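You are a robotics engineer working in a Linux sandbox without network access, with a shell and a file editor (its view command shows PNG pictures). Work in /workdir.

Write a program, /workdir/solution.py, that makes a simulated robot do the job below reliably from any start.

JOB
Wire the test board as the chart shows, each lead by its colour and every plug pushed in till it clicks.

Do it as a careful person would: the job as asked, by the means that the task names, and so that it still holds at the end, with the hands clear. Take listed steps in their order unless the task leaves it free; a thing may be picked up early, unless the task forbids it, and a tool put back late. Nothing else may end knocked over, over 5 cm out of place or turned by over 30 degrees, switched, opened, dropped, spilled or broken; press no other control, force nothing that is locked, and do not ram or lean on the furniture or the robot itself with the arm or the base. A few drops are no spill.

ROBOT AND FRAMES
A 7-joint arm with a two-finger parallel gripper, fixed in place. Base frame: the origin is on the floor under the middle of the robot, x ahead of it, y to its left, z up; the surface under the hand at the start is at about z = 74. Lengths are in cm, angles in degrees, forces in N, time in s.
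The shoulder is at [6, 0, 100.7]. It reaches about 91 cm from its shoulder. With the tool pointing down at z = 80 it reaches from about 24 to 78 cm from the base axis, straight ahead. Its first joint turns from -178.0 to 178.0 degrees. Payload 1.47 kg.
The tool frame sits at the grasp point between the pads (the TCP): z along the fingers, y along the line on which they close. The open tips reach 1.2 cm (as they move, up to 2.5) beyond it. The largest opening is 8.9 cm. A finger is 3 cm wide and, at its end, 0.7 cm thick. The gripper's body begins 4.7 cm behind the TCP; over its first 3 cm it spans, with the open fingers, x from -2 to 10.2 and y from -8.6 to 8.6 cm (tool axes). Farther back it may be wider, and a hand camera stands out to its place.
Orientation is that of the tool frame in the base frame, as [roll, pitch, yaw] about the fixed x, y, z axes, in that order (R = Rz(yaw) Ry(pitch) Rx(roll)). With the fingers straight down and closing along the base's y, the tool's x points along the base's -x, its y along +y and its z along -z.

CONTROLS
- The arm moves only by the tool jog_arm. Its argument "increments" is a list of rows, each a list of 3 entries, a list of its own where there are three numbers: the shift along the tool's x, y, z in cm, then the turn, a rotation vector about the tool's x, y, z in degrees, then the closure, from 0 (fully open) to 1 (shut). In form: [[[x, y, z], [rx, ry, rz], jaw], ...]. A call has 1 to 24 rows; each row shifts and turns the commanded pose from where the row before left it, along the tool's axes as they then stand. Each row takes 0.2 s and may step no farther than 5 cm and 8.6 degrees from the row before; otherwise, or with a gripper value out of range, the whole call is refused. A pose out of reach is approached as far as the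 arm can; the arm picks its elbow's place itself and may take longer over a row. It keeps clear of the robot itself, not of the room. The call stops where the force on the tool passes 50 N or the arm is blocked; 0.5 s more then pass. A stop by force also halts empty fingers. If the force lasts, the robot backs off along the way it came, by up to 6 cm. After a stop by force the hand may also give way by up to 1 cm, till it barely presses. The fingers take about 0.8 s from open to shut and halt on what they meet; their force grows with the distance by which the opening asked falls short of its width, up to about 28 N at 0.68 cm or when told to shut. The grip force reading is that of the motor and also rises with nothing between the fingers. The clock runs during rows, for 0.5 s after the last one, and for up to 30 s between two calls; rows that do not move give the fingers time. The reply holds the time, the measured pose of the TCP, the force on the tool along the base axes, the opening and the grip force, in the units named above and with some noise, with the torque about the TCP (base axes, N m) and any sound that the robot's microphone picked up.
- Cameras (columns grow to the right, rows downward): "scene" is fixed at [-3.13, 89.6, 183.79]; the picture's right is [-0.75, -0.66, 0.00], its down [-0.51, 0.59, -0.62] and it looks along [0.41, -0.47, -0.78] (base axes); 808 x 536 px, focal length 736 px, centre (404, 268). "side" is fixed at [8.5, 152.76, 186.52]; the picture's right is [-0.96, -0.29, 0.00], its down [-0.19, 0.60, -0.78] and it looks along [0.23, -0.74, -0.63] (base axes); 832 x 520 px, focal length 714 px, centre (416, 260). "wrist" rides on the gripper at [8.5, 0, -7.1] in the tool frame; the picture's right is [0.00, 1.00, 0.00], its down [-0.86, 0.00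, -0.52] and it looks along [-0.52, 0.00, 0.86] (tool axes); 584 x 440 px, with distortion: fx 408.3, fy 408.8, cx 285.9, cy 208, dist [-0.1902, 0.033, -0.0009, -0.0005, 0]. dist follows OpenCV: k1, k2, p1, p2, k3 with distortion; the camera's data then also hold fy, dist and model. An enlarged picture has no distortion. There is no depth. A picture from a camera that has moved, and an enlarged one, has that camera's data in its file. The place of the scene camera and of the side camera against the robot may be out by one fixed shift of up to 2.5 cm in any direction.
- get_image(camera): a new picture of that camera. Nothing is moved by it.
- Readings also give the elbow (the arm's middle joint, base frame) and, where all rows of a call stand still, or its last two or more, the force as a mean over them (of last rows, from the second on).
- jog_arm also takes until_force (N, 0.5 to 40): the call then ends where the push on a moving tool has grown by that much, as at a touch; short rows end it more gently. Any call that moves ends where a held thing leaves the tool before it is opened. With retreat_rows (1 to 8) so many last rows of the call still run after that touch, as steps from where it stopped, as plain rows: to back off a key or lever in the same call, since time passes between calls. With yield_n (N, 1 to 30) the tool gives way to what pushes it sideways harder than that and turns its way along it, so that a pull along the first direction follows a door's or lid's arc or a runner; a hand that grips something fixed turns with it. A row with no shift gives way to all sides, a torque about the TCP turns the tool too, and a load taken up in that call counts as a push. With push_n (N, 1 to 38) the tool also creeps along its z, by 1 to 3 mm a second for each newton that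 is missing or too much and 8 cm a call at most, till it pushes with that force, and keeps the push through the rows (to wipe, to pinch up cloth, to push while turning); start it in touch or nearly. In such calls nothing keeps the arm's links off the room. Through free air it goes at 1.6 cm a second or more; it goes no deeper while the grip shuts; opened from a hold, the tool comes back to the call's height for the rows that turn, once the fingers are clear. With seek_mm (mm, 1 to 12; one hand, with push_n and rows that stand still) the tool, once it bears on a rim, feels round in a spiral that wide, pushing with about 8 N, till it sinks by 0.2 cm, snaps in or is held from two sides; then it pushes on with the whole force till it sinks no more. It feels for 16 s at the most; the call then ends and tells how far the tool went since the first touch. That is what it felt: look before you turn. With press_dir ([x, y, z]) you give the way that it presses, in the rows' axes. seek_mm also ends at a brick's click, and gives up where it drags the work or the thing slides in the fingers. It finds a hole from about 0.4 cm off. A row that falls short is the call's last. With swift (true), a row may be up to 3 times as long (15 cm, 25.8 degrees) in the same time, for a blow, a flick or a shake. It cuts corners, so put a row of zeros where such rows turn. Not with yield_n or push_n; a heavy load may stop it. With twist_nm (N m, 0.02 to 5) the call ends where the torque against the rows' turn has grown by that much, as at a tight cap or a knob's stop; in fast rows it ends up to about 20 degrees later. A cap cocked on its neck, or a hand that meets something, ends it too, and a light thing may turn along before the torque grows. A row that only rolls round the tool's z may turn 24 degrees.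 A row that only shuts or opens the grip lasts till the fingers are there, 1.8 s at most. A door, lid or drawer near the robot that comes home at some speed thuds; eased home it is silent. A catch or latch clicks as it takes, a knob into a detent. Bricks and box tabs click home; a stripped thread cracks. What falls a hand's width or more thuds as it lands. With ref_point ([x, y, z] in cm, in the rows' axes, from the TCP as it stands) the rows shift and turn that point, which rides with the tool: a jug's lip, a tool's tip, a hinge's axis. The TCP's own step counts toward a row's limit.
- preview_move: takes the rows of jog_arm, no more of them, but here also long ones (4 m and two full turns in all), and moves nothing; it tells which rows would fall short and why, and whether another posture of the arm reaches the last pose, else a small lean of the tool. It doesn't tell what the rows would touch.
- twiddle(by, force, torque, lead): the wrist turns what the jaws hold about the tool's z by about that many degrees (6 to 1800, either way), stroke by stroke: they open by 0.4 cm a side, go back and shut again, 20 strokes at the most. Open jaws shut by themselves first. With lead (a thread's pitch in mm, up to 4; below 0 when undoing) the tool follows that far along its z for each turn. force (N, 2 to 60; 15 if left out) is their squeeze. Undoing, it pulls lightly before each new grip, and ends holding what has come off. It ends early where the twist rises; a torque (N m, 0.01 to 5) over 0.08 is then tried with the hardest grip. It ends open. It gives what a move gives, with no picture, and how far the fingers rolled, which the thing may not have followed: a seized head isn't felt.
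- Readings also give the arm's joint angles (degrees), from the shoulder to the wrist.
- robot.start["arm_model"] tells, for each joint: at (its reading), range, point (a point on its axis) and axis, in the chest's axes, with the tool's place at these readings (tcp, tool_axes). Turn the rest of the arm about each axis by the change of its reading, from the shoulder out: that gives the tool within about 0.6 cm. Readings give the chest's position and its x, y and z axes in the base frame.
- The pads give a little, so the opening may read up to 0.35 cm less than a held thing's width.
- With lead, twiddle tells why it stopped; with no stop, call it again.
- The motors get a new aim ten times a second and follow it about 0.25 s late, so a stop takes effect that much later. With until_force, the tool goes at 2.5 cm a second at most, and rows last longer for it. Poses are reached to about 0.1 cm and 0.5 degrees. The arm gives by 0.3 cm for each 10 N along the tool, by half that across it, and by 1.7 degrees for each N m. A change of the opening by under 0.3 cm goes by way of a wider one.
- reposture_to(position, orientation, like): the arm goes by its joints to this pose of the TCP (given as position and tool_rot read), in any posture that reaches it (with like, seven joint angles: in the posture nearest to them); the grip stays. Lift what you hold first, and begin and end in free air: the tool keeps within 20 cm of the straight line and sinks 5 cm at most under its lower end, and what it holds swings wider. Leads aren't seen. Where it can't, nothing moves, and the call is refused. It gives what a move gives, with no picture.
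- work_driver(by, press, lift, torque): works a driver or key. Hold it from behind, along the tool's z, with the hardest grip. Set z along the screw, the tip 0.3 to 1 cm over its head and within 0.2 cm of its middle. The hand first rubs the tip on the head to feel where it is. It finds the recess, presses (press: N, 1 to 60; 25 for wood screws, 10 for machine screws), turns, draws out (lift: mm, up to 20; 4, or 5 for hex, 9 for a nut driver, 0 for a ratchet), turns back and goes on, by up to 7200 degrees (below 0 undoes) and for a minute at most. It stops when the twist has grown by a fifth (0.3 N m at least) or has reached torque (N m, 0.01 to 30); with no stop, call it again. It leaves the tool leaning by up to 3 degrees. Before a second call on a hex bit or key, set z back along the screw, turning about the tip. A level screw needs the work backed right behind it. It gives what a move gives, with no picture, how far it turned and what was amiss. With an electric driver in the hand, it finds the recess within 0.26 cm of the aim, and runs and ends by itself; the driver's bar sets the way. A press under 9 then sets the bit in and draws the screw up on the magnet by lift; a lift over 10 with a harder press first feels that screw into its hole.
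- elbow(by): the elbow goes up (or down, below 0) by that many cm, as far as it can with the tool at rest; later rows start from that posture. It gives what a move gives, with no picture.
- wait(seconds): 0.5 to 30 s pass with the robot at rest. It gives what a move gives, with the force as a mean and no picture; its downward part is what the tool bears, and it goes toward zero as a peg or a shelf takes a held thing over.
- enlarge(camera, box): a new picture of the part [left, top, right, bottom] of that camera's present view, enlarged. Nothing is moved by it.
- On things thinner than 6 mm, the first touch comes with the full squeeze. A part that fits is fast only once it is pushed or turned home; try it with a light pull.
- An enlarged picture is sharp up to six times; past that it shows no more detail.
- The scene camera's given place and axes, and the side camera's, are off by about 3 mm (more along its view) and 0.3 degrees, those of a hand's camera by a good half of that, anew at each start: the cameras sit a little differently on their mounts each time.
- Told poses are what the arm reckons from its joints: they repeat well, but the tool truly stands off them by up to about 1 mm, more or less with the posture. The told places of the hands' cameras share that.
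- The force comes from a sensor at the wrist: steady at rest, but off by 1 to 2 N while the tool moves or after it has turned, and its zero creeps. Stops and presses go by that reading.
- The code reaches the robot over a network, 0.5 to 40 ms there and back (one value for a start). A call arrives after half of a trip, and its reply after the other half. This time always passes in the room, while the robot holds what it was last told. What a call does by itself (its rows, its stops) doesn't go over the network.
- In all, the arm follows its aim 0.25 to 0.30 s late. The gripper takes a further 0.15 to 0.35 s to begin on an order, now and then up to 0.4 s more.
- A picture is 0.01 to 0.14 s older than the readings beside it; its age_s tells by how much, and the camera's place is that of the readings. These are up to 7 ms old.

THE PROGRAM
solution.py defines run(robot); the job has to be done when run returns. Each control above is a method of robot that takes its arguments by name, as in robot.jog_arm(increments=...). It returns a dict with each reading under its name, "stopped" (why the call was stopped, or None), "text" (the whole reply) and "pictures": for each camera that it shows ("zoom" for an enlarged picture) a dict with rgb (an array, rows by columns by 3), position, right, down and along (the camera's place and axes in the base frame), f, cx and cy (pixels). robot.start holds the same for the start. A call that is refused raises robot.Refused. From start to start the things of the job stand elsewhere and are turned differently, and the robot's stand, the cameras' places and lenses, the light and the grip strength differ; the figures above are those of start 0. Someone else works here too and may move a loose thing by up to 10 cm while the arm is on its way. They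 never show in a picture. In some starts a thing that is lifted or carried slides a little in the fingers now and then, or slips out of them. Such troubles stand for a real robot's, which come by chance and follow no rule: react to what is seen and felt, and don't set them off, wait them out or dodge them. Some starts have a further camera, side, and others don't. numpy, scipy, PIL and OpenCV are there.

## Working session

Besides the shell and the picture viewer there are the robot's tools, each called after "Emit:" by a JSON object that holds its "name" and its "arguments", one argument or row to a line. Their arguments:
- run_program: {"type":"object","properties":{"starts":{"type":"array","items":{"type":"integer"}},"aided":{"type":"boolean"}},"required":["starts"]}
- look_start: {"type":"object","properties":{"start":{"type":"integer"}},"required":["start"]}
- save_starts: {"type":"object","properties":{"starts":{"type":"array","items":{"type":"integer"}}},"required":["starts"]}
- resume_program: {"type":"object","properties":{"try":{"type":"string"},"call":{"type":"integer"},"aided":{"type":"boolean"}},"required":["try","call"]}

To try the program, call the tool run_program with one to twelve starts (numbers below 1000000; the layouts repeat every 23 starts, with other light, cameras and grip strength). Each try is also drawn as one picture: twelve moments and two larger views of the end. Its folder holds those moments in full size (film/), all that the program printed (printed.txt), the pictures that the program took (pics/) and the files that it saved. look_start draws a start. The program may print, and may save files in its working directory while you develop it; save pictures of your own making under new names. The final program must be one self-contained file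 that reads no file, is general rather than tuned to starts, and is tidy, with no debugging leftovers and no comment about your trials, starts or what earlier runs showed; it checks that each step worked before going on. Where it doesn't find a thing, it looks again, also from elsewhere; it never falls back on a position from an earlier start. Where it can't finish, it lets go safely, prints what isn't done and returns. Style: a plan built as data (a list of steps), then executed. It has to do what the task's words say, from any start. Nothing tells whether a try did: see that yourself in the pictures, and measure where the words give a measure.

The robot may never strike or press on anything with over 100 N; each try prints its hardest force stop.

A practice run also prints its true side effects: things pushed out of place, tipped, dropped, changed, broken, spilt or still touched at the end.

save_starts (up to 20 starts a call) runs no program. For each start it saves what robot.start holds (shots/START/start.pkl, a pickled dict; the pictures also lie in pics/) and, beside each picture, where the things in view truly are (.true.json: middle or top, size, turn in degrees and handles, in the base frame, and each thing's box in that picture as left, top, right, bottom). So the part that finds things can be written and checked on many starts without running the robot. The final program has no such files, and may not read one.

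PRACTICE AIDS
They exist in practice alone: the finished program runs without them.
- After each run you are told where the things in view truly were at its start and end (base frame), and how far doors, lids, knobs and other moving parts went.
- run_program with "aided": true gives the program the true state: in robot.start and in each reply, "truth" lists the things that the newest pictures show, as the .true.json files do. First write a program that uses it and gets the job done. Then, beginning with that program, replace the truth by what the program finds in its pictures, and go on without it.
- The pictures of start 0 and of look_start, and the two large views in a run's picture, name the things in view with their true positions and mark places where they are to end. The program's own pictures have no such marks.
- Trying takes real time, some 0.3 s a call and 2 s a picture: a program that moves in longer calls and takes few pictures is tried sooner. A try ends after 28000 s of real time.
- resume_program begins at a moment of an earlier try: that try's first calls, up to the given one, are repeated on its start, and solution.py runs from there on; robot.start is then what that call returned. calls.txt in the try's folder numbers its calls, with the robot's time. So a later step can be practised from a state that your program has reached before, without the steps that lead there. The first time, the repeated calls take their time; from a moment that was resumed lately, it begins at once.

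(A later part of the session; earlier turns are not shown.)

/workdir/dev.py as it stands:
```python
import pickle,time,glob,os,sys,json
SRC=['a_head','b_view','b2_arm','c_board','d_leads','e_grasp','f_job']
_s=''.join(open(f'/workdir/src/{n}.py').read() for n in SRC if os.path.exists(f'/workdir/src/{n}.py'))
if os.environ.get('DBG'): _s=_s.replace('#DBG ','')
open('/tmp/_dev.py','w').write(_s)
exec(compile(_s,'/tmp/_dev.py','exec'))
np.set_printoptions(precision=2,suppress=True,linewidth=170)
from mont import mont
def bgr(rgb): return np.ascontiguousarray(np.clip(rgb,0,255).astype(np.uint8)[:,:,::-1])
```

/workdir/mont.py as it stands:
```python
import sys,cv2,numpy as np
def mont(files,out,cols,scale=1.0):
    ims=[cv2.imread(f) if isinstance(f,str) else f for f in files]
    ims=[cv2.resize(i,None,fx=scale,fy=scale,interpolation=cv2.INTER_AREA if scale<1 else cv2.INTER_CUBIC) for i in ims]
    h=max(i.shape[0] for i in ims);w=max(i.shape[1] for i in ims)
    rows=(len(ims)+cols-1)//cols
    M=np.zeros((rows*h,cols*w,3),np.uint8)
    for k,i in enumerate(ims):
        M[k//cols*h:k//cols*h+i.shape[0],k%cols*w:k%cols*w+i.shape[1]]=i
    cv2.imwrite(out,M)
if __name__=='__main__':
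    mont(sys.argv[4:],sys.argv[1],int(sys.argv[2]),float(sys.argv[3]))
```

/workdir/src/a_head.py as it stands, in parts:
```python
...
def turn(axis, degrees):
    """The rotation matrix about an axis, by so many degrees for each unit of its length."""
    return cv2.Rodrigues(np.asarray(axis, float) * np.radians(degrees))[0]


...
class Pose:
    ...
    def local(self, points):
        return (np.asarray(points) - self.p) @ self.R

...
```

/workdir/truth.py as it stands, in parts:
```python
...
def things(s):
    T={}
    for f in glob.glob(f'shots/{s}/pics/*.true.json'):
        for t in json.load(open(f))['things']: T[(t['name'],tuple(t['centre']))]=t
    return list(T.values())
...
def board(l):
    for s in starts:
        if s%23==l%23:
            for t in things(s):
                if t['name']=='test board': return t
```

```bash
cd /workdir; grep -v '  \. ' runs/012_start0/log.txt | grep -v option | cut -c1-260 | head -120; cat runs/012_start0/printed.txt
```

```text
7 t11 board [array([-0.05,  0.1 , -0.18]), array([ 0.  ,  0.11, -0.23]), array([ 0.  ,  0.08, -0.24])] [-0.35 -1.05  0.  ] [0.06 0.02 0.1 ] -0.08965781809497338 {'C', 'DOOR', 'E', 'LAMP', 'B', 'A', 'D', 'READER', 'SCALE', 'VALVES'}
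20 t29 SCENE red [-19.66  12.04   0.7 ] 116; red [-12.39 -27.74   0.7 ] -87; yellow [-21.01   8.11   0.69] 95; yellow [-17.76 -32.85   0.7 ] -86; green [-14.33  20.23   0.7 ] 94; green [-10.39 -20.5    0.7 ] -84; blue [-5.94 17.49  0.69] 91; blue [ -4.46 -23.4
20 t29 seen {} clicked {}
20 t29 GRASP blue READER cost 0.77 o 2.1 tool [-6.2  16.56  2.96] lean 12 roll -7 held [0.43 0.   2.43]
24 t42 FIT near blue shift [ 0.    0.11 -0.02] turn [-0.37 -0.01  1.67] support 52 1.310426162461069
31 t55 FIT hand blue shift [-0.05 -0.01 -0.19] turn [ 0.62 -3.01  0.78] support 41 1.44
33 t58 touch [-0.95 -0.06 -0.02]
34 t69 pushed [-0.13 -0.03 -0.2 ] ['snap']
48 t84 SCENE red [-19.65  12.02   0.7 ] 116; red [-12.39 -27.75   0.7 ] -87; yellow [-21.01   8.09   0.69] 95; yellow [-17.77 -32.87   0.7 ] -86; green [-14.31  20.23   0.7 ] 95; green [-10.38 -20.5    0.7 ] -84; blue [ -7.44 -15.52   0.7 ] -70; white [-16.29 
48 t84 seen {'READER': 'blue'} clicked {'READER': 'blue'}
48 t84 GRASP blue B cost 0.04 o 2.8 tool [ -7.83 -14.39   2.88] lean 20 roll 0 held [ 0.38 -0.    2.46]
52 t97 FIT near blue shift [ 0.09  0.01 -0.02] turn [-0.    0.08 -0.46] support 55 1.3129324281252293
60 t116 FIT hand blue shift [-0.16 -0.01 -0.21] turn [-0.05  2.   -0.94] support 42 1.41
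62 t119 touch [-0.92  0.02 -0.18]
63 t129 pushed [-0.03 -0.02 -0.22] ['snap']
77 t144 SCENE red [-19.78  12.01   0.69] 116; red [-12.42 -27.75   0.7 ] -88; yellow [-21.01   8.11   0.69] 95; yellow [-17.79 -32.87   0.7 ] -86; green [-10.41 -20.48   0.7 ] -84; green [-14.35  20.25   0.7 ] 95; white [-16.29  -9.94   0.69] -85; white [-19.9
77 t144 seen {'READER': 'blue', 'B': 'blue'} clicked {'READER': 'blue', 'B': 'blue'}
77 t144 GRASP green DOOR cost 0.61 o 2.1 tool [-10.38 -19.28   2.88] lean 20 roll 0 held [0.38 0.15 2.46]
81 t156 FIT near green shift [ 0.11  0.05 -0.01] turn [ 0.01  0.07 -0.03] support 51 1.3129324281252293
88 t168 FIT hand green shift [-0.14  0.02 -0.3 ] turn [ 0.   -0.29 -0.51] support 35 1.41
90 t172 touch [-0.84 -0.01 -0.17]
91 t176 pushed [-0.05 -0.01 -0.27] ['snap']
105 t189 SCENE red [-19.78  12.08   0.7 ] 116; red [-12.41 -27.74   0.7 ] -88; yellow [-20.99   8.12   0.69] 95; yellow [-17.78 -32.82   0.7 ] -86; green [-14.71  15.72   0.7 ] 86; white [-16.27 -10.     0.7 ] -84; white [-19.91  30.94   0.7 ] 98
105 t189 seen {'READER': 'blue', 'B': 'blue', 'DOOR': 'green'} clicked {'READER': 'blue', 'B': 'blue', 'DOOR': 'green'}
105 t189 GRASP yellow A cost 0.04 o 2.8 tool [-20.88   6.93   2.88] lean 20 roll 0 held [0.37 0.   2.46]
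109 t203 FIT near yellow shift [-0.05  0.12 -0.01] turn [ 0.    0.08 -0.9 ] support 49 1.3018731285331804
117 t222 FIT hand yellow shift [ 0.02 -0.02 -0.2 ] turn [-0.02  3.26 -0.  ] support 40 1.41
119 t226 touch [-0.94 -0.02 -0.24]
120 t229 pushed [-0.04 -0.01 -0.31] ['snap']
134 t243 SCENE red [-19.75  12.05   0.69] 116; red [-12.39 -27.74   0.7 ] -88; yellow [-19.07 -19.4    0.69] -91; green [-14.74  15.51   0.7 ] 86; white [-16.3   -9.96   0.69] -84; white [-19.9   30.89   0.7 ] 97
134 t243 seen {'READER': 'blue', 'A': 'yellow', 'B': 'blue', 'DOOR': 'green'} clicked {'READER': 'blue', 'B': 'blue', 'DOOR': 'green', 'A': 'yellow'}
134 t243 GRASP yellow VALVES cost 0.03 o 2.8 tool [-19.04 -18.21   2.88] lean 20 roll 0 held [0.37 0.   2.47]
138 t260 FIT near yellow shift [ 0.1   0.04 -0.01] turn [ 0.    0.08 -1.08] support 51 1.3129324281252293
146 t278 FIT hand yellow shift [-0.21  0.02 -0.24] turn [-0.14  2.07 -0.4 ] support 38 1.41
148 t282 touch [-0.87 -0.01 -0.24]
149 t286 pushed [ 0.01  0.02 -0.3 ] ['snap']
163 t299 SCENE red [-19.75  12.04   0.7 ] 117; red [-12.39 -27.74   0.7 ] -87; green [-14.74  15.57   0.7 ] 87; white [-16.3   -9.98   0.7 ] -84; white [-19.95  30.89   0.7 ] 98
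163 t299 seen {'READER': 'blue', 'A': 'yellow', 'B': 'blue', 'VALVES': 'yellow', 'DOOR': 'green'} clicked {'READER': 'blue', 'B': 'blue', 'DOOR': 'green', 'A': 'yellow', 'VALVES': 'yellow'}
163 t299 GRASP white LAMP cost 0.39 o 2.1 tool [-16.42  -8.79   2.88] lean 20 roll 0 held [ 0.37 -0.    2.46]
167 t311 FIT near white shift [ 0.05  0.03 -0.01] turn [-0.01  0.03 -1.  ] support 46 1.3129324281252293
175 t331 FIT hand white shift [-0.17 -0.03 -0.15] turn [-0.02  0.77 -0.28] support 12 1.41
192 t358 SCENE red [-12.4  -27.74   0.7 ] -87; red [-21.46  12.09   0.7 ] 100; green [-14.76  15.67   0.7 ] 87; white [-19.04  10.63   0.69] 76; white [-17.26 -13.19   1.25] 9
192 t358 seen {'READER': 'blue', 'A': 'yellow', 'B': 'blue', 'VALVES': 'yellow', 'DOOR': 'green'} clicked {'READER': 'blue', 'B': 'blue', 'DOOR': 'green', 'A': 'yellow', 'VALVES': 'yellow'}
192 t358 GRASP red C cost 0.04 o 2.8 tool [-12.44 -26.55   2.88] lean 20 roll 0 held [ 0.38 -0.    2.46]
196 t372 FIT near red shift [ 0.13  0.03 -0.01] turn [-0.02  0.08  0.22] support 52 1.3129324281252293
205 t396 FIT hand red shift [-0.15  0.01 -0.22] turn [-0.17  1.96 -0.85] support 40 1.41
207 t399 touch [-0.82  0.03 -0.2 ]
208 t403 pushed [-0.01  0.   -0.28] ['snap']
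222 t416 SCENE green [-14.76  15.49   0.7 ] 87; white [-17.22 -14.5    0.69] 1; white [-19.27  10.79   0.68] 64
222 t416 seen {'READER': 'blue', 'A': 'yellow', 'B': 'blue', 'C': 'red', 'VALVES': 'yellow', 'DOOR': 'green'} clicked {'READER': 'blue', 'B': 'blue', 'DOOR': 'green', 'A': 'yellow', 'VALVES': 'yellow', 'C': 'red'}
222 t416 GRASP green E cost 3.24 o 2.1 tool [-14.67  13.96   2.77] lean 12 roll 0 held [ 1.06 -0.15  2.34]
226 t430 FIT near green shift [ 0.    0.04 -0.02] turn [-0.01  0.04 -0.66] support 45 1.2268062236653312
234 t452 FIT hand green shift [-0.07  0.01 -0.35] turn [ 0.04 -0.84 -0.51] support 44 1.41
236 t455 touch [-0.8   0.01 -0.11]
237 t464 pushed [-0.07 -0.01 -0.31] ['snap']
251 t477 SCENE white [-17.21 -14.59   0.69] 3; white [-19.32  10.9    0.69] 63
251 t477 seen {'READER': 'blue', 'A': 'yellow', 'B': 'blue', 'C': 'red', 'E': 'green', 'VALVES': 'yellow', 'DOOR': 'green'} clicked {'READER': 'blue', 'B': 'blue', 'DOOR': 'green', 'A': 'yellow', 'VALVES': 'yellow', 'C': 'red', 'E': 'green'}
251 t477 GRASP white LAMP cost 0.09 o 2.8 tool [-18.4  -14.66   2.88] lean 20 roll -0 held [ 0.37 -0.    2.46]
255 t491 FIT near white shift [ 0.05  0.04 -0.01] turn [-0.    0.07 -0.25] support 50 1.3129324281252293
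263 t509 FIT hand white shift [-0.06 -0.02 -0.19] turn [-0.02  0.34 -0.02] support 12 1.41
280 t534 SCENE white [-16.44 -17.8    0.69] 0; white [-20.     9.19   0.69] 56
280 t534 seen {'READER': 'blue', 'A': 'yellow', 'B': 'blue', 'C': 'red', 'E': 'green', 'VALVES': 'yellow', 'DOOR': 'green'} clicked {'READER': 'blue', 'B': 'blue', 'DOOR': 'green', 'A': 'yellow', 'VALVES': 'yellow', 'C': 'red', 'E': 'green'}
280 t534 GRASP white LAMP cost 0.32 o 2.8 tool [-17.64 -17.82   2.88] lean 20 roll 0 held [ 0.37 -0.    2.47]
284 t550 FIT near white shift [-0.   -0.   -0.01] turn [-0.    0.01 -1.12] support 46 1.3129324281252293
292 t567 FIT hand white shift [-0.06 -0.01 -0.26] turn [-0.05  0.11 -0.06] support 18 1.41
309 t593 SCENE white [-16.54 -21.23   0.69] -2; white [-20.57   8.4    0.68] 68
309 t593 seen {'READER': 'blue', 'A': 'yellow', 'B': 'blue', 'C': 'red', 'E': 'green', 'VALVES': 'yellow', 'DOOR': 'green'} clicked {'READER': 'blue', 'B': 'blue', 'DOOR': 'green', 'A': 'yellow', 'VALVES': 'yellow', 'C': 'red', 'E': 'green'}
309 t593 GRASP white LAMP cost 0.51 o 2.8 tool [-17.73 -21.17   2.88] lean 20 roll -0 held [ 0.37 -0.    2.47]
313 t607 FIT near white shift [ 0.02 -0.04 -0.01] turn [-0.03  0.04 -1.95] support 49 1.3129324281252293
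321 t625 FIT hand white shift [-0.03  0.   -0.1 ] turn [0.02 0.27 0.1 ] support 5 1.41
338 t650 SCENE white [-16.51 -18.45   0.69] 1; white [-21.06   8.38   0.68] 62
338 t650 seen {'READER': 'blue', 'A': 'yellow', 'B': 'blue', 'C': 'red', 'E': 'green', 'VALVES': 'yellow', 'DOOR': 'green'} clicked {'READER': 'blue', 'B': 'blue', 'DOOR': 'green', 'A': 'yellow', 'VALVES': 'yellow', 'C': 'red', 'E': 'green'}
338 t650 GRASP white LAMP cost 0.65 o 2.8 tool [-17.93 -18.49   2.94] lean 28 roll -0 held [ 0.2  -0.    2.65]
342 t665 FIT near white shift [-0.02 -0.03 -0.01] turn [-0.   -0.03 -0.96] support 55 1.3097124183214572
350 t682 FIT hand white shift [-0.04  0.01 -0.26] turn [-0.04  1.35 -0.05] support 21 1.41
367 t709 SCENE white [-21.52   8.04   0.68] 64; white [-18.63 -24.1    0.7 ] -25
367 t709 seen {'READER': 'blue', 'A': 'yellow', 'B': 'blue', 'C': 'red', 'E': 'green', 'VALVES': 'yellow', 'DOOR': 'green'} clicked {'READER': 'blue', 'B': 'blue', 'DOOR': 'green', 'A': 'yellow', 'VALVES': 'yellow', 'C': 'red', 'E': 'green'}
367 t709 GRASP white LAMP cost 0.53 o 2.1 tool [-19.71 -23.59   2.88] lean 20 roll 0 held [ 0.37 -0.    2.46]
371 t720 FIT near white shift [ 0.1  -0.03 -0.01] turn [-0.01  0.02  1.  ] support 47 1.3102165877855685
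379 t738 FIT hand white shift [-0.13 -0.01 -0.19] turn [-0.09  0.32 -0.26] support 16 1.41
396 t763 SCENE white [-17.65 -22.96   0.69] -14; white [-22.     7.84   0.69] 70
396 t763 seen {'READER': 'blue', 'A': 'yellow', 'B': 'blue', 'C': 'red', 'E': 'green', 'VALVES': 'yellow', 'DOOR': 'green'} clicked {'READER': 'blue', 'B': 'blue', 'DOOR': 'green', 'A': 'yellow', 'VALVES': 'yellow', 'C': 'red', 'E': 'green'}
396 t763 GRASP white LAMP cost 0.78 o 2.1 tool [-19.02 -22.61   2.94] lean 28 roll 0 held [ 0.19 -0.    2.66]
400 t776 FIT near white shift [ 0.   -0.03 -0.01] turn [-0.   -0.03 -1.29] support 55 1.281987794617441
408 t793 FIT hand white shift [-0.06 -0.03 -0.19] turn [ 0.18  0.25 -0.41] support 18 1.41
425 t817 SCENE white [-22.41   7.22   0.69] 80; white [-16.28 -26.45   0.7 ] -18
425 t817 seen {'READER': 'blue', 'A': 'yellow', 'B': 'blue', 'C': 'red', 'E': 'green', 'VALVES': 'yellow', 'DOOR': 'green'} clicked {'READER': 'blue', 'B': 'blue', 'DOOR': 'green', 'A': 'yellow', 'VALVES': 'yellow', 'C': 'red', 'E': 'green'}
425 t817 GRASP white LAMP cost 0.29 o 2.8 tool [-17.41 -26.08   2.88] lean 20 roll 0 held [ 0.38 -0.    2.46]
429 t829 FIT near white shift [ 0.1  -0.09 -0.01] turn [0.02 0.06 1.43] support 50 1.3129324281252293
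437 t845 FIT hand white shift [-0.08 -0.01 -0.13] turn [ 0.08 -0.22 -0.29] support 14 1.41
453 t866 SCENE white [-14.3  -24.77   0.69] -8; white [-22.6    6.95   0.68] 80
453 t866 seen {'READER': 'blue', 'A': 'yellow', 'B': 'blue', 'C': 'red', 'E': 'green', 'VALVES': 'yellow', 'DOOR': 'green'} clicked {'READER': 'blue', 'B': 'blue', 'DOOR': 'green', 'A': 'yellow', 'VALVES': 'yellow', 'C': 'red', 'E': 'green'}
453 t866 GRASP white D cost 0.13 o 2.8 tool [-22.81   5.77   2.88] lean 20 roll 0 held [0.37 0.   2.48]
457 t878 FIT near white shift [-0.06  0.07 -0.01] turn [-0.01  0.04 -0.77] support 47 1.295358594659653
465 t898 FIT hand white shift [-0.01 -0.01 -0.27] turn [ 0.02 -0.03 -0.47] support 24 1.41
482 t925 SCENE white [-16.74 -25.09   0.7 ] -64; white [-18.53  12.23   0.69] 52
482 t925 seen {'READER': 'blue', 'A': 'yellow', 'B': 'blue', 'C': 'red', 'E': 'green', 'VALVES': 'yellow', 'DOOR': 'green'} clicked {'READER': 'blue', 'B': 'blue', 'DOOR': 'green', 'A': 'yellow', 'VALVES': 'yellow', 'C': 'red', 'E': 'green'}
482 t925 GRASP white LAMP cost 0.42 o 2.1 tool [-17.25 -24.01   2.88] lean 20 roll 0 held [ 0.37 -0.    2.46]
486 t936 FIT near white shift [ 0.07  0.02 -0.01] turn [0.   0.08 2.55] support 53 1.3129324281252293
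494 t952 FIT hand white shift [-0.   -0.01 -0.02] turn [ 0.05  0.22 -0.14] support 1 1.41
510 t974 SCENE white [-19.19   8.62   0.69] 72; white [-15.67 -22.53   0.69] -5
510 t974 seen {'READER': 'blue', 'A': 'yellow', 'B': 'blue', 'C': 'red', 'E': 'green', 'VALVES': 'yellow', 'DOOR': 'green'} clicked {'READER': 'blue', 'B': 'blue', 'DOOR': 'green', 'A': 'yellow', 'VALVES': 'yellow', 'C': 'red', 'E': 'green'}
510 t974 GRASP white LAMP cost 0.58 o 2.8 tool [-16.85 -22.42   2.88] lean 20 roll 0 held [0.37 0.   2.47]
514 t985 FIT near white shift [ 0.07 -0.06 -0.01] turn [-0.02  0.01 -0.41] support 47 1.3129324281252293
522 t1002 FIT hand white shift [-0.11  0.   -0.17] turn [ 0.11  0.2  -0.13] support 16 1.41
538 t1024 SCENE white [-19.46   8.22   0.69] 69; white [-15.07 -27.1    0.7 ] -31
538 t1024 seen {'READER': 'blue', 'A': 'yellow', 'B': 'blue', 'C': 'red', 'E': 'green', 'VALVES': 'yellow', 'DOOR': 'green'} clicked {'READER': 'blue', 'B': 'blue', 'DOOR': 'green', 'A': 'yellow', 'VALVES': 'yellow', 'C': 'red', 'E': 'green'}
538 t1024 GRASP white LAMP cost 0.75 o 2.1 tool [-16.09 -26.47   2.88] lean 20 roll -0 held [0.38 0.   2.46]
542 t1034 FIT near white shift [ 0.09 -0.   -0.01] turn [ 0.    0.07 -3.39] support 51 1.3129324281252293
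550 t1050 FIT hand white shift [-0.1  -0.02 -0.23] turn [-0.03  0.61 -0.32] support 17 1.41
567 t1074 SCENE white [-19.69   7.17   0.69] 70; white [-18.84 -29.17   0.7 ] -41
567 t1074 seen {'READER': 'blue', 'A': 'yellow', 'B': 'blue', 'C': 'red', 'E': 'green', 'VALVES': 'yellow', 'DOOR': 'green'} clicked {'READER': 'blue', 'B': 'blue', 'DOOR': 'green', 'A': 'yellow', 'VALVES': 'yellow', 'C': 'red', 'E': 'green'}
567 t1074 GRASP white D cost 0.38 o 2.8 tool [-20.16   5.83   2.94] lean 28 roll 0 held [ 0.19 -0.    2.66]
571 t1085 FIT near white shift [-0.07  0.04 -0.01] turn [ 0.   -0.04 -1.84] support 54 1.3129324281252293
579 t1104 FIT hand white shift [ 0.05  0.01 -0.23] turn [ 0.03  1.27 -0.15] support 28 1.41
581 t1107 touch [-0.6   0.01 -0.17]
582 t1118 pushed [ 0.03  0.01 -0.29] ['snap']
596 t1132 SCENE white [-20.49 -27.36   0.7 ] -91
596 t1132 seen {'READER': 'blue', 'A': 'yellow', 'B': 'blue', 'C': 'red', 'D': 'white', 'E': 'green', 'VALVES': 'yellow', 'DOOR': 'green'} clicked {'READER': 'blue', 'B': 'blue', 'DOOR': 'green', 'A': 'yellow', 'VALVES': 'yellow', 'C': 'red', 'E': 'green', 'D'
596 t1132 GRASP white LAMP cost 0.03 o 2.8 tool [-20.46 -26.17   2.88] lean 20 roll 0 held [0.38 0.   2.46]
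Not done: plug in every lead (no plug can be grasped).
the red lead is not in SCALE
```

View /workdir/runs/012_start0/film.png

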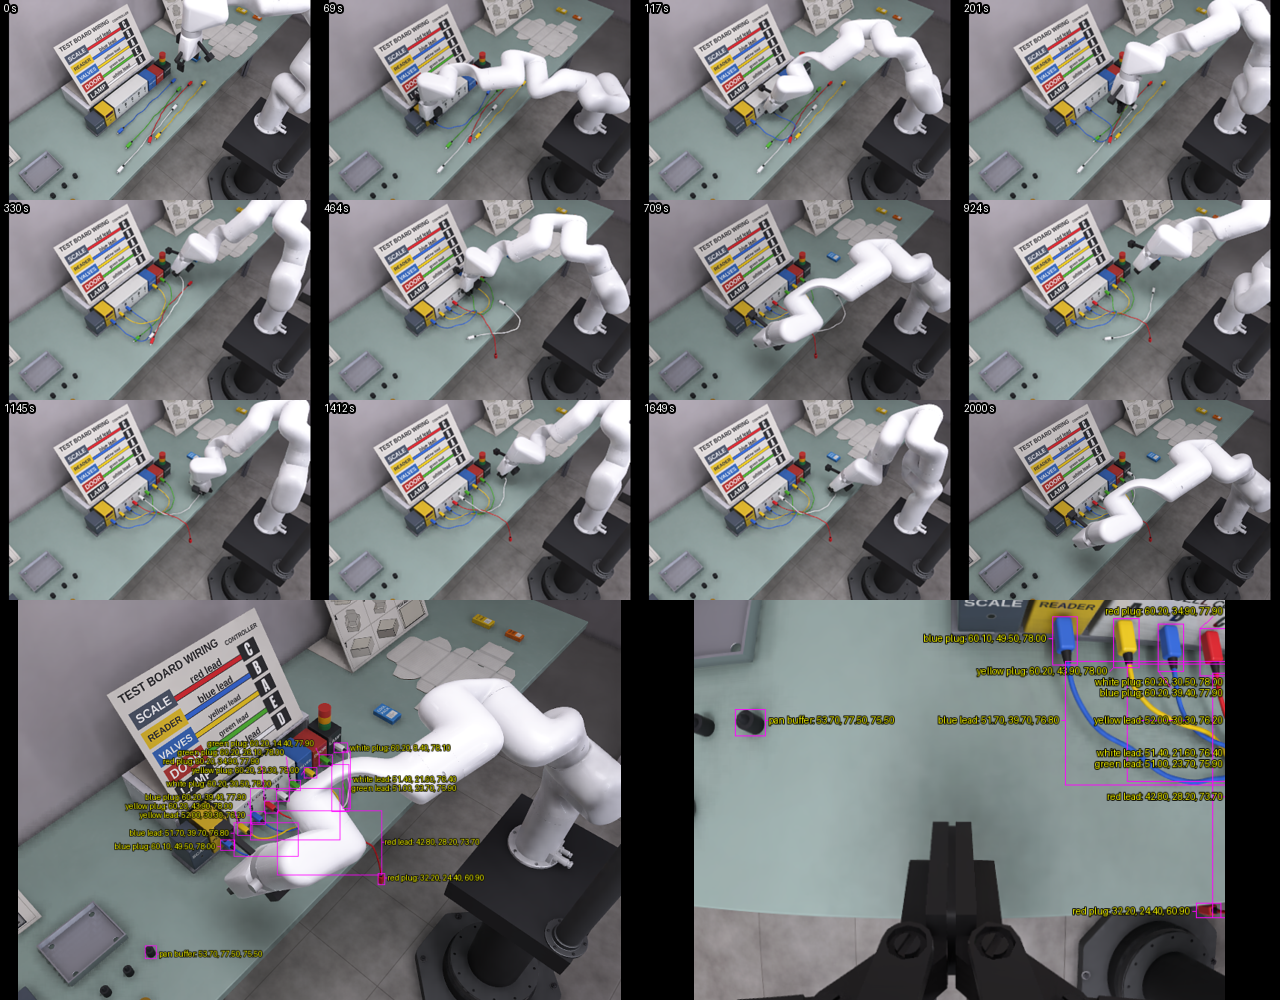

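```bash
cd /workdir/runs/012_start0; ls fit* | tr '\n' ' ' | cut -c1-900; python3 ../../mont.py ../../v/a.png 3 0.75 fit_031_hand.jpg fit_088_hand.jpg fit_117_hand.jpg fit_175_hand.jpg fit_205_hand.jpg fit_494_hand.jpg fit_579_hand.jpg fit_167_near.jpg fit_024_near.jpg; python3 ../../mont.py ../../v/b.png 2 0.8 scene_020.jpg scene_048.jpg scene_163.jpg scene_192.jpg scene_222.jpg scene_596.jpg; sed -n '/^20 t29 GRASP/,/^48 /p' log.txt | cut -c1-200
```

```text
fit_024_near.jpg fit_031_hand.jpg fit_052_near.jpg fit_060_hand.jpg fit_081_near.jpg fit_088_hand.jpg fit_1018_near.jpg fit_1025_hand.jpg fit_1045_near.jpg fit_1052_hand.jpg fit_1072_near.jpg fit_1079_hand.jpg fit_109_near.jpg fit_117_hand.jpg fit_138_near.jpg fit_146_hand.jpg fit_167_near.jpg fit_175_hand.jpg fit_196_near.jpg fit_205_hand.jpg fit_226_near.jpg fit_234_hand.jpg fit_255_near.jpg fit_263_hand.jpg fit_284_near.jpg fit_292_hand.jpg fit_313_near.jpg fit_321_hand.jpg fit_342_near.jpg fit_350_hand.jpg fit_371_near.jpg fit_379_hand.jpg fit_400_near.jpg fit_408_hand.jpg fit_429_near.jpg fit_437_hand.jpg fit_457_near.jpg fit_465_hand.jpg fit_486_near.jpg fit_494_hand.jpg fit_514_near.jpg fit_522_hand.jpg fit_542_near.jpg fit_550_hand.jpg fit_571_near.jpg fit_579_hand.jpg fit_600_near.jpg fit_608_hand.jpg fit_629_near.jpg fit_637_hand.jpg fit_658_near.jpg fit_666_hand.jpg fit_686_ne
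20 t29 GRASP blue READER cost 0.77 o 2.1 tool [-6.2  16.56  2.96] lean 12 roll -7 held [0.43 0.   2.43]
21 t40   . repo 0  [-6.67 15.85 19.98] F [1.2, -1.6, -2.6] o 0.0 q [ 41  34   3  78   3  55 -50]  
22 t41   . jog_ 5  [-6.52 15.85  7.95] F [1.0, -1.5, -2.1] o 2.08 q [ 42  42   2  85   5  40 -52]  
23 t42   . jog_ 3  [-6.57 15.84  6.34] F [1.2, -1.5, -2.2] o 2.08 q [ 42  44   2  85   4  38 -52]  
24 t42 FIT near blue shift [ 0.    0.11 -0.02] turn [-0.37 -0.01  1.67] support 52 1.310426162461069
25 t44   . jog_ 2  [-6.53 16.12  4.87] F [1.1, -1.3, -2.4] o 2.08 q [ 41  46   3  84   5  37 -54]  
26 t46   . jog_ 8 {'until_force': 3.0} [-6.31 16.59  2.94] F [0.0, 0.0, 0.0] o 2.08 q [ 41  48   3  83   4  35 -54]  
27 t47   . jog_ 1  [-6.24 16.49  2.98] F [0.7, -0.2, 0.5] o 1.44 q [ 41  48   3  83   4  35 -54]  
28 t50   . jog_ 15 {'until_force': 7.0} [-8.38 14.04  8.73] F [-0.1, 0.0, -0.1] o 1.44 q [ 40  37   4  93   4  37 -54]  
29 t54   . jog_ 14 {'until_force': 7.0} [-6.   17.59  8.78] F [0.3, -0.6, -1.5] o 1.44 q [ 62  51 -23  70  11  53  42]  
30 t55   . jog_ 5 {'until_force': 7.0} [-5.45 17.65  6.58] F [0.3, -0.1, -0.3] o 1.44 q [ 61  54 -23  69  12  52  42]  
31 t55 FIT hand blue shift [-0.05 -0.01 -0.19] turn [ 0.62 -3.01  0.78] support 41 1.44
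32 t57   . jog_ 3 {'until_force': 7.0} [-4.   17.49  6.5 ] F [0.0, -0.2, -0.1] o 1.44 q [ 57  58 -21  61  13  57  40]  
33 t58   . jog_ 8 {'until_force': 4.0} [-3.26 17.54  6.47] F [0.1, -0.5, -0.4] o 1.44 q [ 56  59 -21  58  13  59  40]  stopped in row 6: the force on the tool changed by as much as was asked; the comm
33 t58 touch [-0.95 -0.06 -0.02]
34 t69   . jog_ 3 {'push_n': 30.0} [-2.12 17.54  6.65] F [-1.1, 0.4, -2.1] o 1.41 q [ 48  71 -16  34  15  74  39] snap stopped in row 3: it sank and bears again, or is held from two sides; the command
34 t69 pushed [-0.13 -0.03 -0.2 ] ['snap']
35 t70   . jog_ 1  [-2.04 17.5   6.6 ] F [-0.5, -0.3, 0.0] o 2.53 q [ 48  71 -16  34  15  74  39]  
36 t71   . jog_ 3  [-2.25 17.58 10.25] F [-0.3, 0.3, 0.4] o 2.53 q [ 48  70 -16  30  14  79  40]  
37 t73   . jog_ 3  [-6.94 17.52 19.74] F [-0.3, 0.1, 0.1] o 2.53 q [ 54  51 -17  47  12  80  41]  
38 t75   . jog_ 1  [-6.94 17.52 19.86] F [-0.4, 0.0, -0.1] o 0.0 q [ 54  51 -17  47  12  80  41]  
39 t77   . repo 0  [-19.65  26.91  21.22] F [0.4, 0.7, 0.2] o 0.0 q [ 69  35  -2  79 -39  58  87]  
41 t79   . repo 0  [-12.88  10.25  22.35] F [0.5, 0.2, 0.2] o 0.0 q [ 46  13   2 108 -19  41  62]  
43 t80   . repo 0  [-20.28  -0.14  21.17] F [1.1, 0.1, 0.4] o 0.0 q [ 48 -10   2 139 -53  36  90]  
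45 t82   . repo 0  [-13.66 -14.52  22.13] F [0.5, 0.5, 0.2] o 0.0 q [ 25 -16  -1 143 -13  31  36]  
47 t84   . jog_ 4  [-15.6  -26.53  22.02] F [0.3, 0.0, 0.0] o 0.0 q [ 18 -28  -9 154 -19  30  23]  
48 t84 SCENE red [-19.65  12.02   0.7 ] 116; red [-12.39 -27.75   0.7 ] -87; yellow [-21.01   8.09   0.69] 95; yellow [-17.77 -32.87   0.7 ] -86; green [-14.31  20.23   0.7 ] 95; green [-10.38 -20.5  
```

View /workdir/v/a.png

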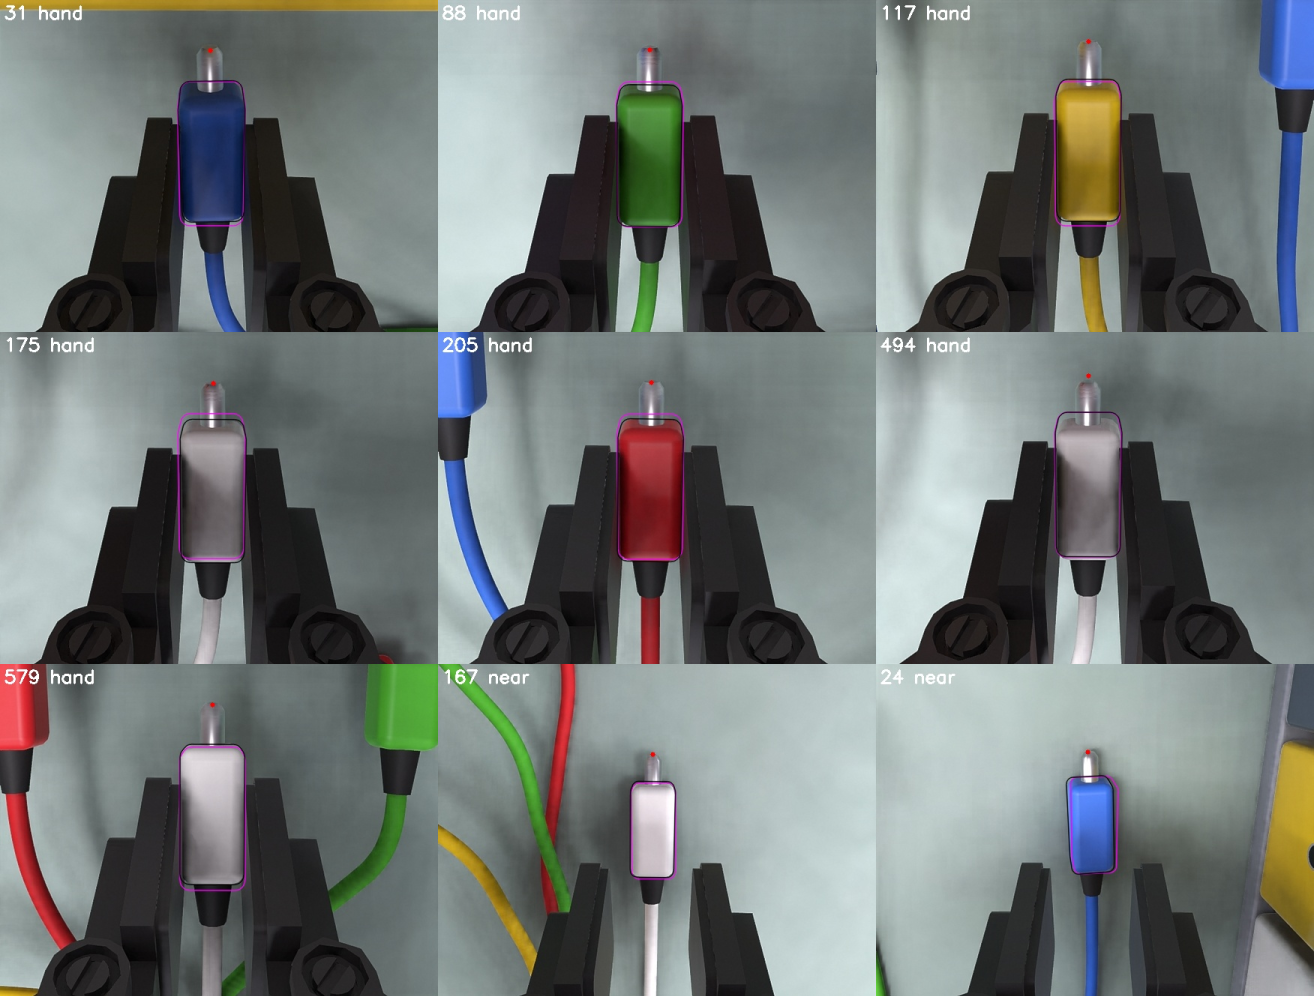

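View /workdir/v/b.png

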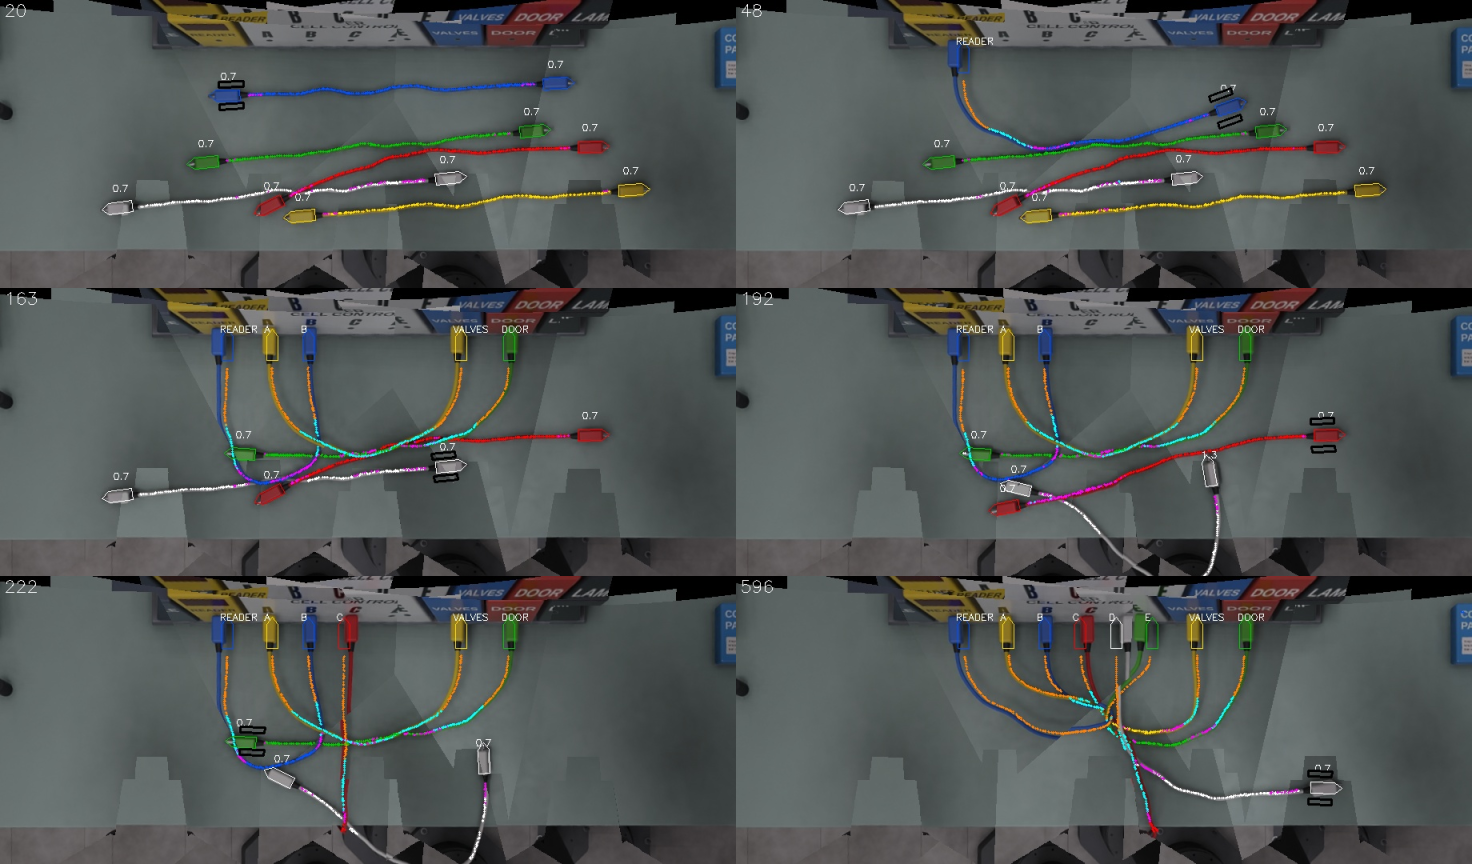

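```bash
cd /workdir; for d in runs/011_*; do echo $d $(stat -c '%w %y' $d | cut -c12-19,47-55) $(ls -l --time-style=full-iso $d/pics | sed -n '2p;$p' | cut -c35-55); done; ls -l --time-style=full-iso runs/012_start0 | head -8; ls runs/012_start0/pics | head -12; ls shots; cat truth.py; tail -3 runs/012_start0/calls.txt | cut -c1-200; grep -n "option" runs/012_start0/log.txt | sed -n '1,40p' | cut -c1-120
```

```text
runs/011_start1 05:18:52 05:21:13 70-01-01 00:00:00.000 70-01-01 00:00:00.000
runs/011_start15 05:18:18 05:21:21 70-01-01 00:00:00.000 70-01-01 00:00:00.000
runs/011_start17 05:18:18 05:21:28 70-01-01 00:00:00.000 70-01-01 00:00:00.000
runs/011_start2 05:18:18 05:21:34 70-01-01 00:00:00.000 70-01-01 00:00:00.000
runs/011_start21 05:18:50 05:21:41 70-01-01 00:00:00.000 70-01-01 00:00:00.000
runs/011_start9 05:18:19 05:21:47 70-01-01 00:00:00.000 70-01-01 00:00:00.000
total 8904
-rw-r--r-- 1 agent agent   23711 1970-01-01 00:00:00.000000000 +0000 calls.txt
drwxr-xr-x 2 agent agent    4096 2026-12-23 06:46:31.505280454 +0000 film
-rw-r--r-- 1 agent agent 1538819 1970-01-01 00:00:00.000000000 +0000 film.png
-rw-r--r-- 1 agent agent   46264 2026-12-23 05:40:01.917280454 +0000 fit_024_near.jpg
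-rw-r--r-- 1 agent agent   47779 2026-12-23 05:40:25.329280454 +0000 fit_031_hand.jpg
-rw-r--r-- 1 agent agent   50115 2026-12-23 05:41:31.641280454 +0000 fit_052_near.jpg
-rw-r--r-- 1 agent agent   46694 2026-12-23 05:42:12.019940337 +0000 fit_060_hand.jpg
000_scene.json
000_scene.png
000_side.json
000_side.png
000_wrist.json
000_wrist.png
004_wrist.json
004_wrist.png
006_wrist.json
006_wrist.png
008_wrist.json
008_wrist.png
0
1
10
11
12
13
14
15
16
17
18
19
2
20
21
22
23
24
25
26
27
28
29
3
30
31
32
33
34
35
36
37
38
39
4
40
41
42
43
44
45
47
5
55
56
58
59
6
64
65
67
68
7
70
78
79
8
81
82
9
import json,glob,numpy as np,os
def things(s):
    T={}
    for f in glob.glob(f'shots/{s}/pics/*.true.json'):
        for t in json.load(open(f))['things']: T[(t['name'],tuple(t['centre']))]=t
    return list(T.values())
starts=sorted(int(s) for s in os.listdir('shots'))
def board(l):
    for s in starts:
        if s%23==l%23:
            for t in things(s):
                if t['name']=='test board': return t
1094 1998.9 s get_image
1095 2000.4 s reposture_to
1096 2000.4 s get_image
15:20 t29 option blue [-5.94 17.49  0.69] 91 -5.55 (np.float64(0.77), 'READER')
44:48 t84 option blue [ -7.44 -15.52   0.7 ] -71 -1.26 (np.float64(0.04), 'B')
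74:77 t144 option green [-10.41 -20.48   0.7 ] -84 1.04 (np.float64(0.61), 'DOOR')
75:77 t144 option red [-19.78  12.01   0.69] 117 1.24 (np.float64(4.75), 'SCALE')
76:77 t144 option white [-16.29  -9.94   0.69] -85 1.63 (np.float64(0.04), 'LAMP')
105:105 t189 option green [-14.71  15.72   0.7 ] 87 -0.53 (np.float64(3.16), 'E')
106:105 t189 option red [-19.78  12.08   0.7 ] 117 1.24 (np.float64(4.77), None)
107:105 t189 option white [-16.27 -10.     0.7 ] -85 1.63 (np.float64(0.26), 'LAMP')
108:105 t189 option yellow [-20.99   8.12   0.69] 96 1.78 (np.float64(0.04), 'A')
138:134 t243 option green [-14.74  15.51   0.7 ] 86 -0.53 (np.float64(2.68), 'E')
139:134 t243 option yellow [-19.07 -19.4    0.69] -91 -0.09 (np.float64(0.03), 'VALVES')
169:163 t299 option green [-14.74  15.57   0.7 ] 87 -0.53 (np.float64(2.77), 'E')
170:163 t299 option red [-19.75  12.04   0.7 ] 117 1.24 (np.float64(3.63), 'SCALE')
171:163 t299 option white [-16.3   -9.98   0.7 ] -84 1.63 (np.float64(0.39), 'LAMP')
172:163 t299 option red [-12.39 -27.74   0.7 ] -88 2.01 (np.float64(0.04), 'C')
200:192 t358 option green [-14.76  15.67   0.7 ] 88 -0.52 (np.float64(3.62), 'E')
201:192 t358 option red [-21.46  12.09   0.7 ] 101 1.24 (np.float64(3.67), None)
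202:192 t358 option red [-12.4  -27.74   0.7 ] -88 1.93 (np.float64(0.04), 'C')
233:222 t416 option green [-14.76  15.49   0.7 ] 88 -0.52 (np.float64(3.24), 'E')
263:251 t477 option white [-17.21 -14.59   0.69] 3 2.72 (np.float64(0.09), 'LAMP')
291:280 t534 option white [-16.44 -17.8    0.69] 1 3.64 (np.float64(0.32), 'LAMP')
319:309 t593 option white [-16.54 -21.23   0.69] -3 4.65 (np.float64(0.51), 'LAMP')
347:338 t650 option white [-16.51 -18.45   0.69] 1 5.65 (np.float64(0.65), 'LAMP')
375:367 t709 option white [-18.63 -24.1    0.7 ] -25 6.86 (np.float64(0.53), 'LAMP')
376:367 t709 option white [-21.52   8.04   0.68] 64 7.24 (np.float64(0.67), 'D')
404:396 t763 option white [-17.65 -22.96   0.69] -14 7.76 (np.float64(0.78), 'LAMP')
405:396 t763 option white [-22.     7.84   0.69] 70 8.21 (np.float64(0.7), 'D')
433:425 t817 option white [-16.28 -26.45   0.7 ] -18 8.63 (np.float64(0.29), 'LAMP')
460:453 t866 option white [-14.3  -24.77   0.69] -9 9.43 (np.float64(0.98), 'LAMP')
461:453 t866 option white [-22.6    6.95   0.68] 80 9.89 (np.float64(0.13), 'D')
489:482 t925 option white [-16.74 -25.09   0.7 ] -65 10.67 (np.float64(0.42), 'LAMP')
490:482 t925 option white [-18.53  12.23   0.69] 53 11.06 (np.float64(0.36), 'D')
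517:510 t974 option white [-15.67 -22.53   0.69] -6 11.57 (np.float64(0.58), 'LAMP')
518:510 t974 option white [-19.19   8.62   0.69] 72 12.09 (np.float64(0.26), 'D')
545:538 t1024 option white [-15.07 -27.1    0.7 ] -32 12.51 (np.float64(0.75), 'LAMP')
546:538 t1024 option white [-19.46   8.22   0.69] 70 12.85 (np.float64(0.51), 'D')
574:567 t1074 option white [-18.84 -29.17   0.7 ] -42 13.89 (np.float64(0.83), 'LAMP')
575:567 t1074 option white [-19.69   7.17   0.69] 71 14.04 (np.float64(0.38), 'D')
605:596 t1132 option white [-20.49 -27.36   0.7 ] -91 12.05 (np.float64(0.03), 'LAMP')
633:625 t1183 option white [-17.27 -26.39   0.7 ] -25 12.73 (np.float64(0.86), 'LAMP')
```

```bash
cd /workdir; cat > t9.py <<'E'
from dev import *
import truth
np.set_printoptions(precision=1)
out={}
for l in range(23):
    b=truth.board(l)
    hd=b['turn']+90 if 'turn' in b else None
    if hd is None: print(b); break
    F=Pose(np.array([*b['centre'][:2],74.0]),turn(Z,hd)); F=F@Pose(np.array([-3.8,0,0]))
    P={}
    for s in truth.starts:
        if s%23==l:
            for t in truth.things(s):
                if t['name'].endswith('plug'):
                    p=F.local(t['centre']); P[(t['name'][:-5],round(p[1]/3))]=p
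    sh=F.local([6,0,100.7])
    line=f'{l:2d} sh {sh[:2]} '
    for c in ('blue','green','red','white','yellow'):
        line+=c[0]+':'+' '.join('(%.1f,%.0f%s)'%(p[0],p[1],'' if p[2]<0.9 else ' z%.1f'%p[2]) for (k,_),p in sorted(P.items(),key=lambda i:-i[1][1]) if k==c)+'  '
    print(line); out[l]=(F.p,F.R,P)
pickle.dump(out,open('layouts.pkl','wb'))
E
python3 t9.py
```

```text
{'name': 'test board', 'centre': [65.7, 32.0, 81.5], 'size': [54.0, 7.9, 15.0], 'yaw': -90.0, 'tilt': 0, 'foot_top_z': [74.0, 89.0], 'box': [201, 138, 435, 368]}
```

```bash
cd /workdir; sed -i "s/'turn'/'yaw'/g" t9.py; python3 t9.py
```

```text
 0 sh [-55.9 -32. ] b:(-6.2,18) (-4.7,-23)  g:(-14.5,20) (-10.6,-20)  r:(-19.9,12) (-12.7,-28)  w:(-20.1,31) (-16.5,-10)  y:(-21.2,8) (-18.0,-33)  
 1 sh [-65.2   4.7] b:(-3.1,14) (-4.9,-27)  g:(-9.6,30) (-8.3,-11)  r:(-12.5,23) (-17.1,-17 z0.9)  w:(-17.4,16) (-17.5,-25)  y:(-20.8,11) (-13.3,-29)  
 2 sh [-48.6 -23.3] b:(-2.8,17) (-2.8,-24)  g:(-4.9,17) (-16.6,-22)  r:(-6.2,9) (-0.6,-31)  w:(-9.2,28) (-8.6,-12)  y:(-17.4,8) (-9.1,-32)  
 3 sh [-55.6 -25.8] b:(-4.0,19) (-5.6,-22)  g:(-4.9,27) (-9.5,-13)  r:(-21.5,22) (-13.3,-18)  w:(-16.2,23) (-21.2,-17)  y:(-22.9,10) (-16.2,-30)  
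 4 sh [-60.2 -25.1] b:(-3.1,25) (-6.6,-16)  g:(-2.5,34) (-4.8,-7)  r:(-12.8,14) (-8.5,-27)  w:(-16.5,22) (-16.0,-19)  y:(-21.6,29) (-21.8,-12)  
 5 sh [-54.4 -16.3] b:(-3.6,19) (-3.6,-22)  g:(-6.7,19) (-7.9,-22)  r:(-9.5,32) (-10.8,-9)  w:(-15.5,26) (-17.6,-15)  y:(-21.3,18) (-19.2,-23)  
 6 sh [-55.6 -16.6] b:(-5.6,17) (-4.2,-24)  g:(-3.6,28) (-3.2,-13)  r:(-12.6,13) (-8.6,-28)  w:(-14.9,29) (-14.7,-12)  y:(-22.5,17) (-22.9,-24)  
 7 sh [-59.3 -14.8] b:(-4.7,18) (-5.2,-23)  g:(-7.5,11) (-13.8,-29)  r:(-13.1,8) (-9.2,-33)  w:(-14.9,25) (-15.8,-16)  y:(-19.4,22) (-19.2,-19)  
 8 sh [-53.3 -30.6] b:(-4.2,20) (-4.1,-21)  g:(-5.4,31) (-5.9,-10)  r:(-11.0,8) (-9.0,-32)  w:(-18.5,23) (-14.3,-18)  y:(-17.6,6) (-14.5,-35)  
 9 sh [-50.4  -7.1] b:(-3.6,21) (-2.6,-20)  g:(-10.9,24) (-1.5,-15 z1.0)  r:(-1.6,17) (-10.0,-22)  w:(-19.4,33) (-15.2,-8)  y:(-13.0,16) (-20.8,-23)  
10 sh [-64.5 -12.3] b:(-4.2,22) (-3.9,-19)  g:(-7.7,21) (-7.5,-20)  r:(-13.0,14) (-18.3,-27)  w:(-5.5,35) (-15.0,-5)  y:(-19.7,11) (-11.8,-29)  
11 sh [-54.8 -18.6] b:(-4.7,24) (-5.8,-17)  g:(-5.6,32) (-8.8,-8)  r:(-10.1,21) (-11.8,-20)  w:(-16.7,20) (-16.6,-21)  y:(-19.6,8) (-14.0,-33)  
12 sh [-53.5 -35.6] b:(-4.8,12) (-4.8,-29)  g:(-8.9,23) (-7.7,-18)  r:(-11.8,12) (-8.7,-29)  w:(-16.6,20) (-14.9,-21)  y:(-20.4,15) (-20.9,-26)  
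13 sh [-60.8 -21.7] b:(-3.9,20) (-5.3,-21)  g:(-8.2,26) (-12.3,-15)  r:(-21.4,6 z0.9) (-4.2,-31)  w:(-11.9,24) (-16.2,-16)  y:(-19.3,17) (-21.4,-24)  
14 sh [-54.4 -18. ] b:(-4.0,20) (-5.8,-21)  g:(-7.7,19) (-8.5,-22)  r:(-10.5,8) (-1.0,-32)  w:(-14.4,26) (-19.4,-15)  y:(-17.5,11) (-17.0,-30)  
15 sh [-44.4 -43.5] b:(-4.8,18) (-4.7,-23)  g:(-12.1,22) (-6.7,-18)  r:(-3.6,13 z1.0) (-9.5,-25)  w:(-18.8,24) (-16.4,-17 z1.3)  y:(-19.2,15 z0.9) (-15.5,-26)  
16 sh [-61.  -17.5] b:(-3.5,8) (-0.8,-33)  g:(-5.0,23) (-8.5,-18)  r:(-10.8,12) (-13.3,-29)  w:(-13.6,24) (-15.4,-17)  y:(-20.2,17) (-21.0,-24)  
17 sh [-59.4 -18.3] b:(-4.8,16) (-6.0,-25)  g:(-8.1,16) (-15.5,-24)  r:(-13.0,14) (-10.1,-27)  w:(-21.6,31) (-14.5,-9)  y:(-18.9,9) (-19.7,-32)  Traceback (most recent call last):
  File "/workdir/t9.py", line 7, in <module>
    hd=b['yaw']+90 if 'yaw' in b else None
                      ^^^^^^^^^^
TypeError: argument of type 'NoneType' is not iterable
```

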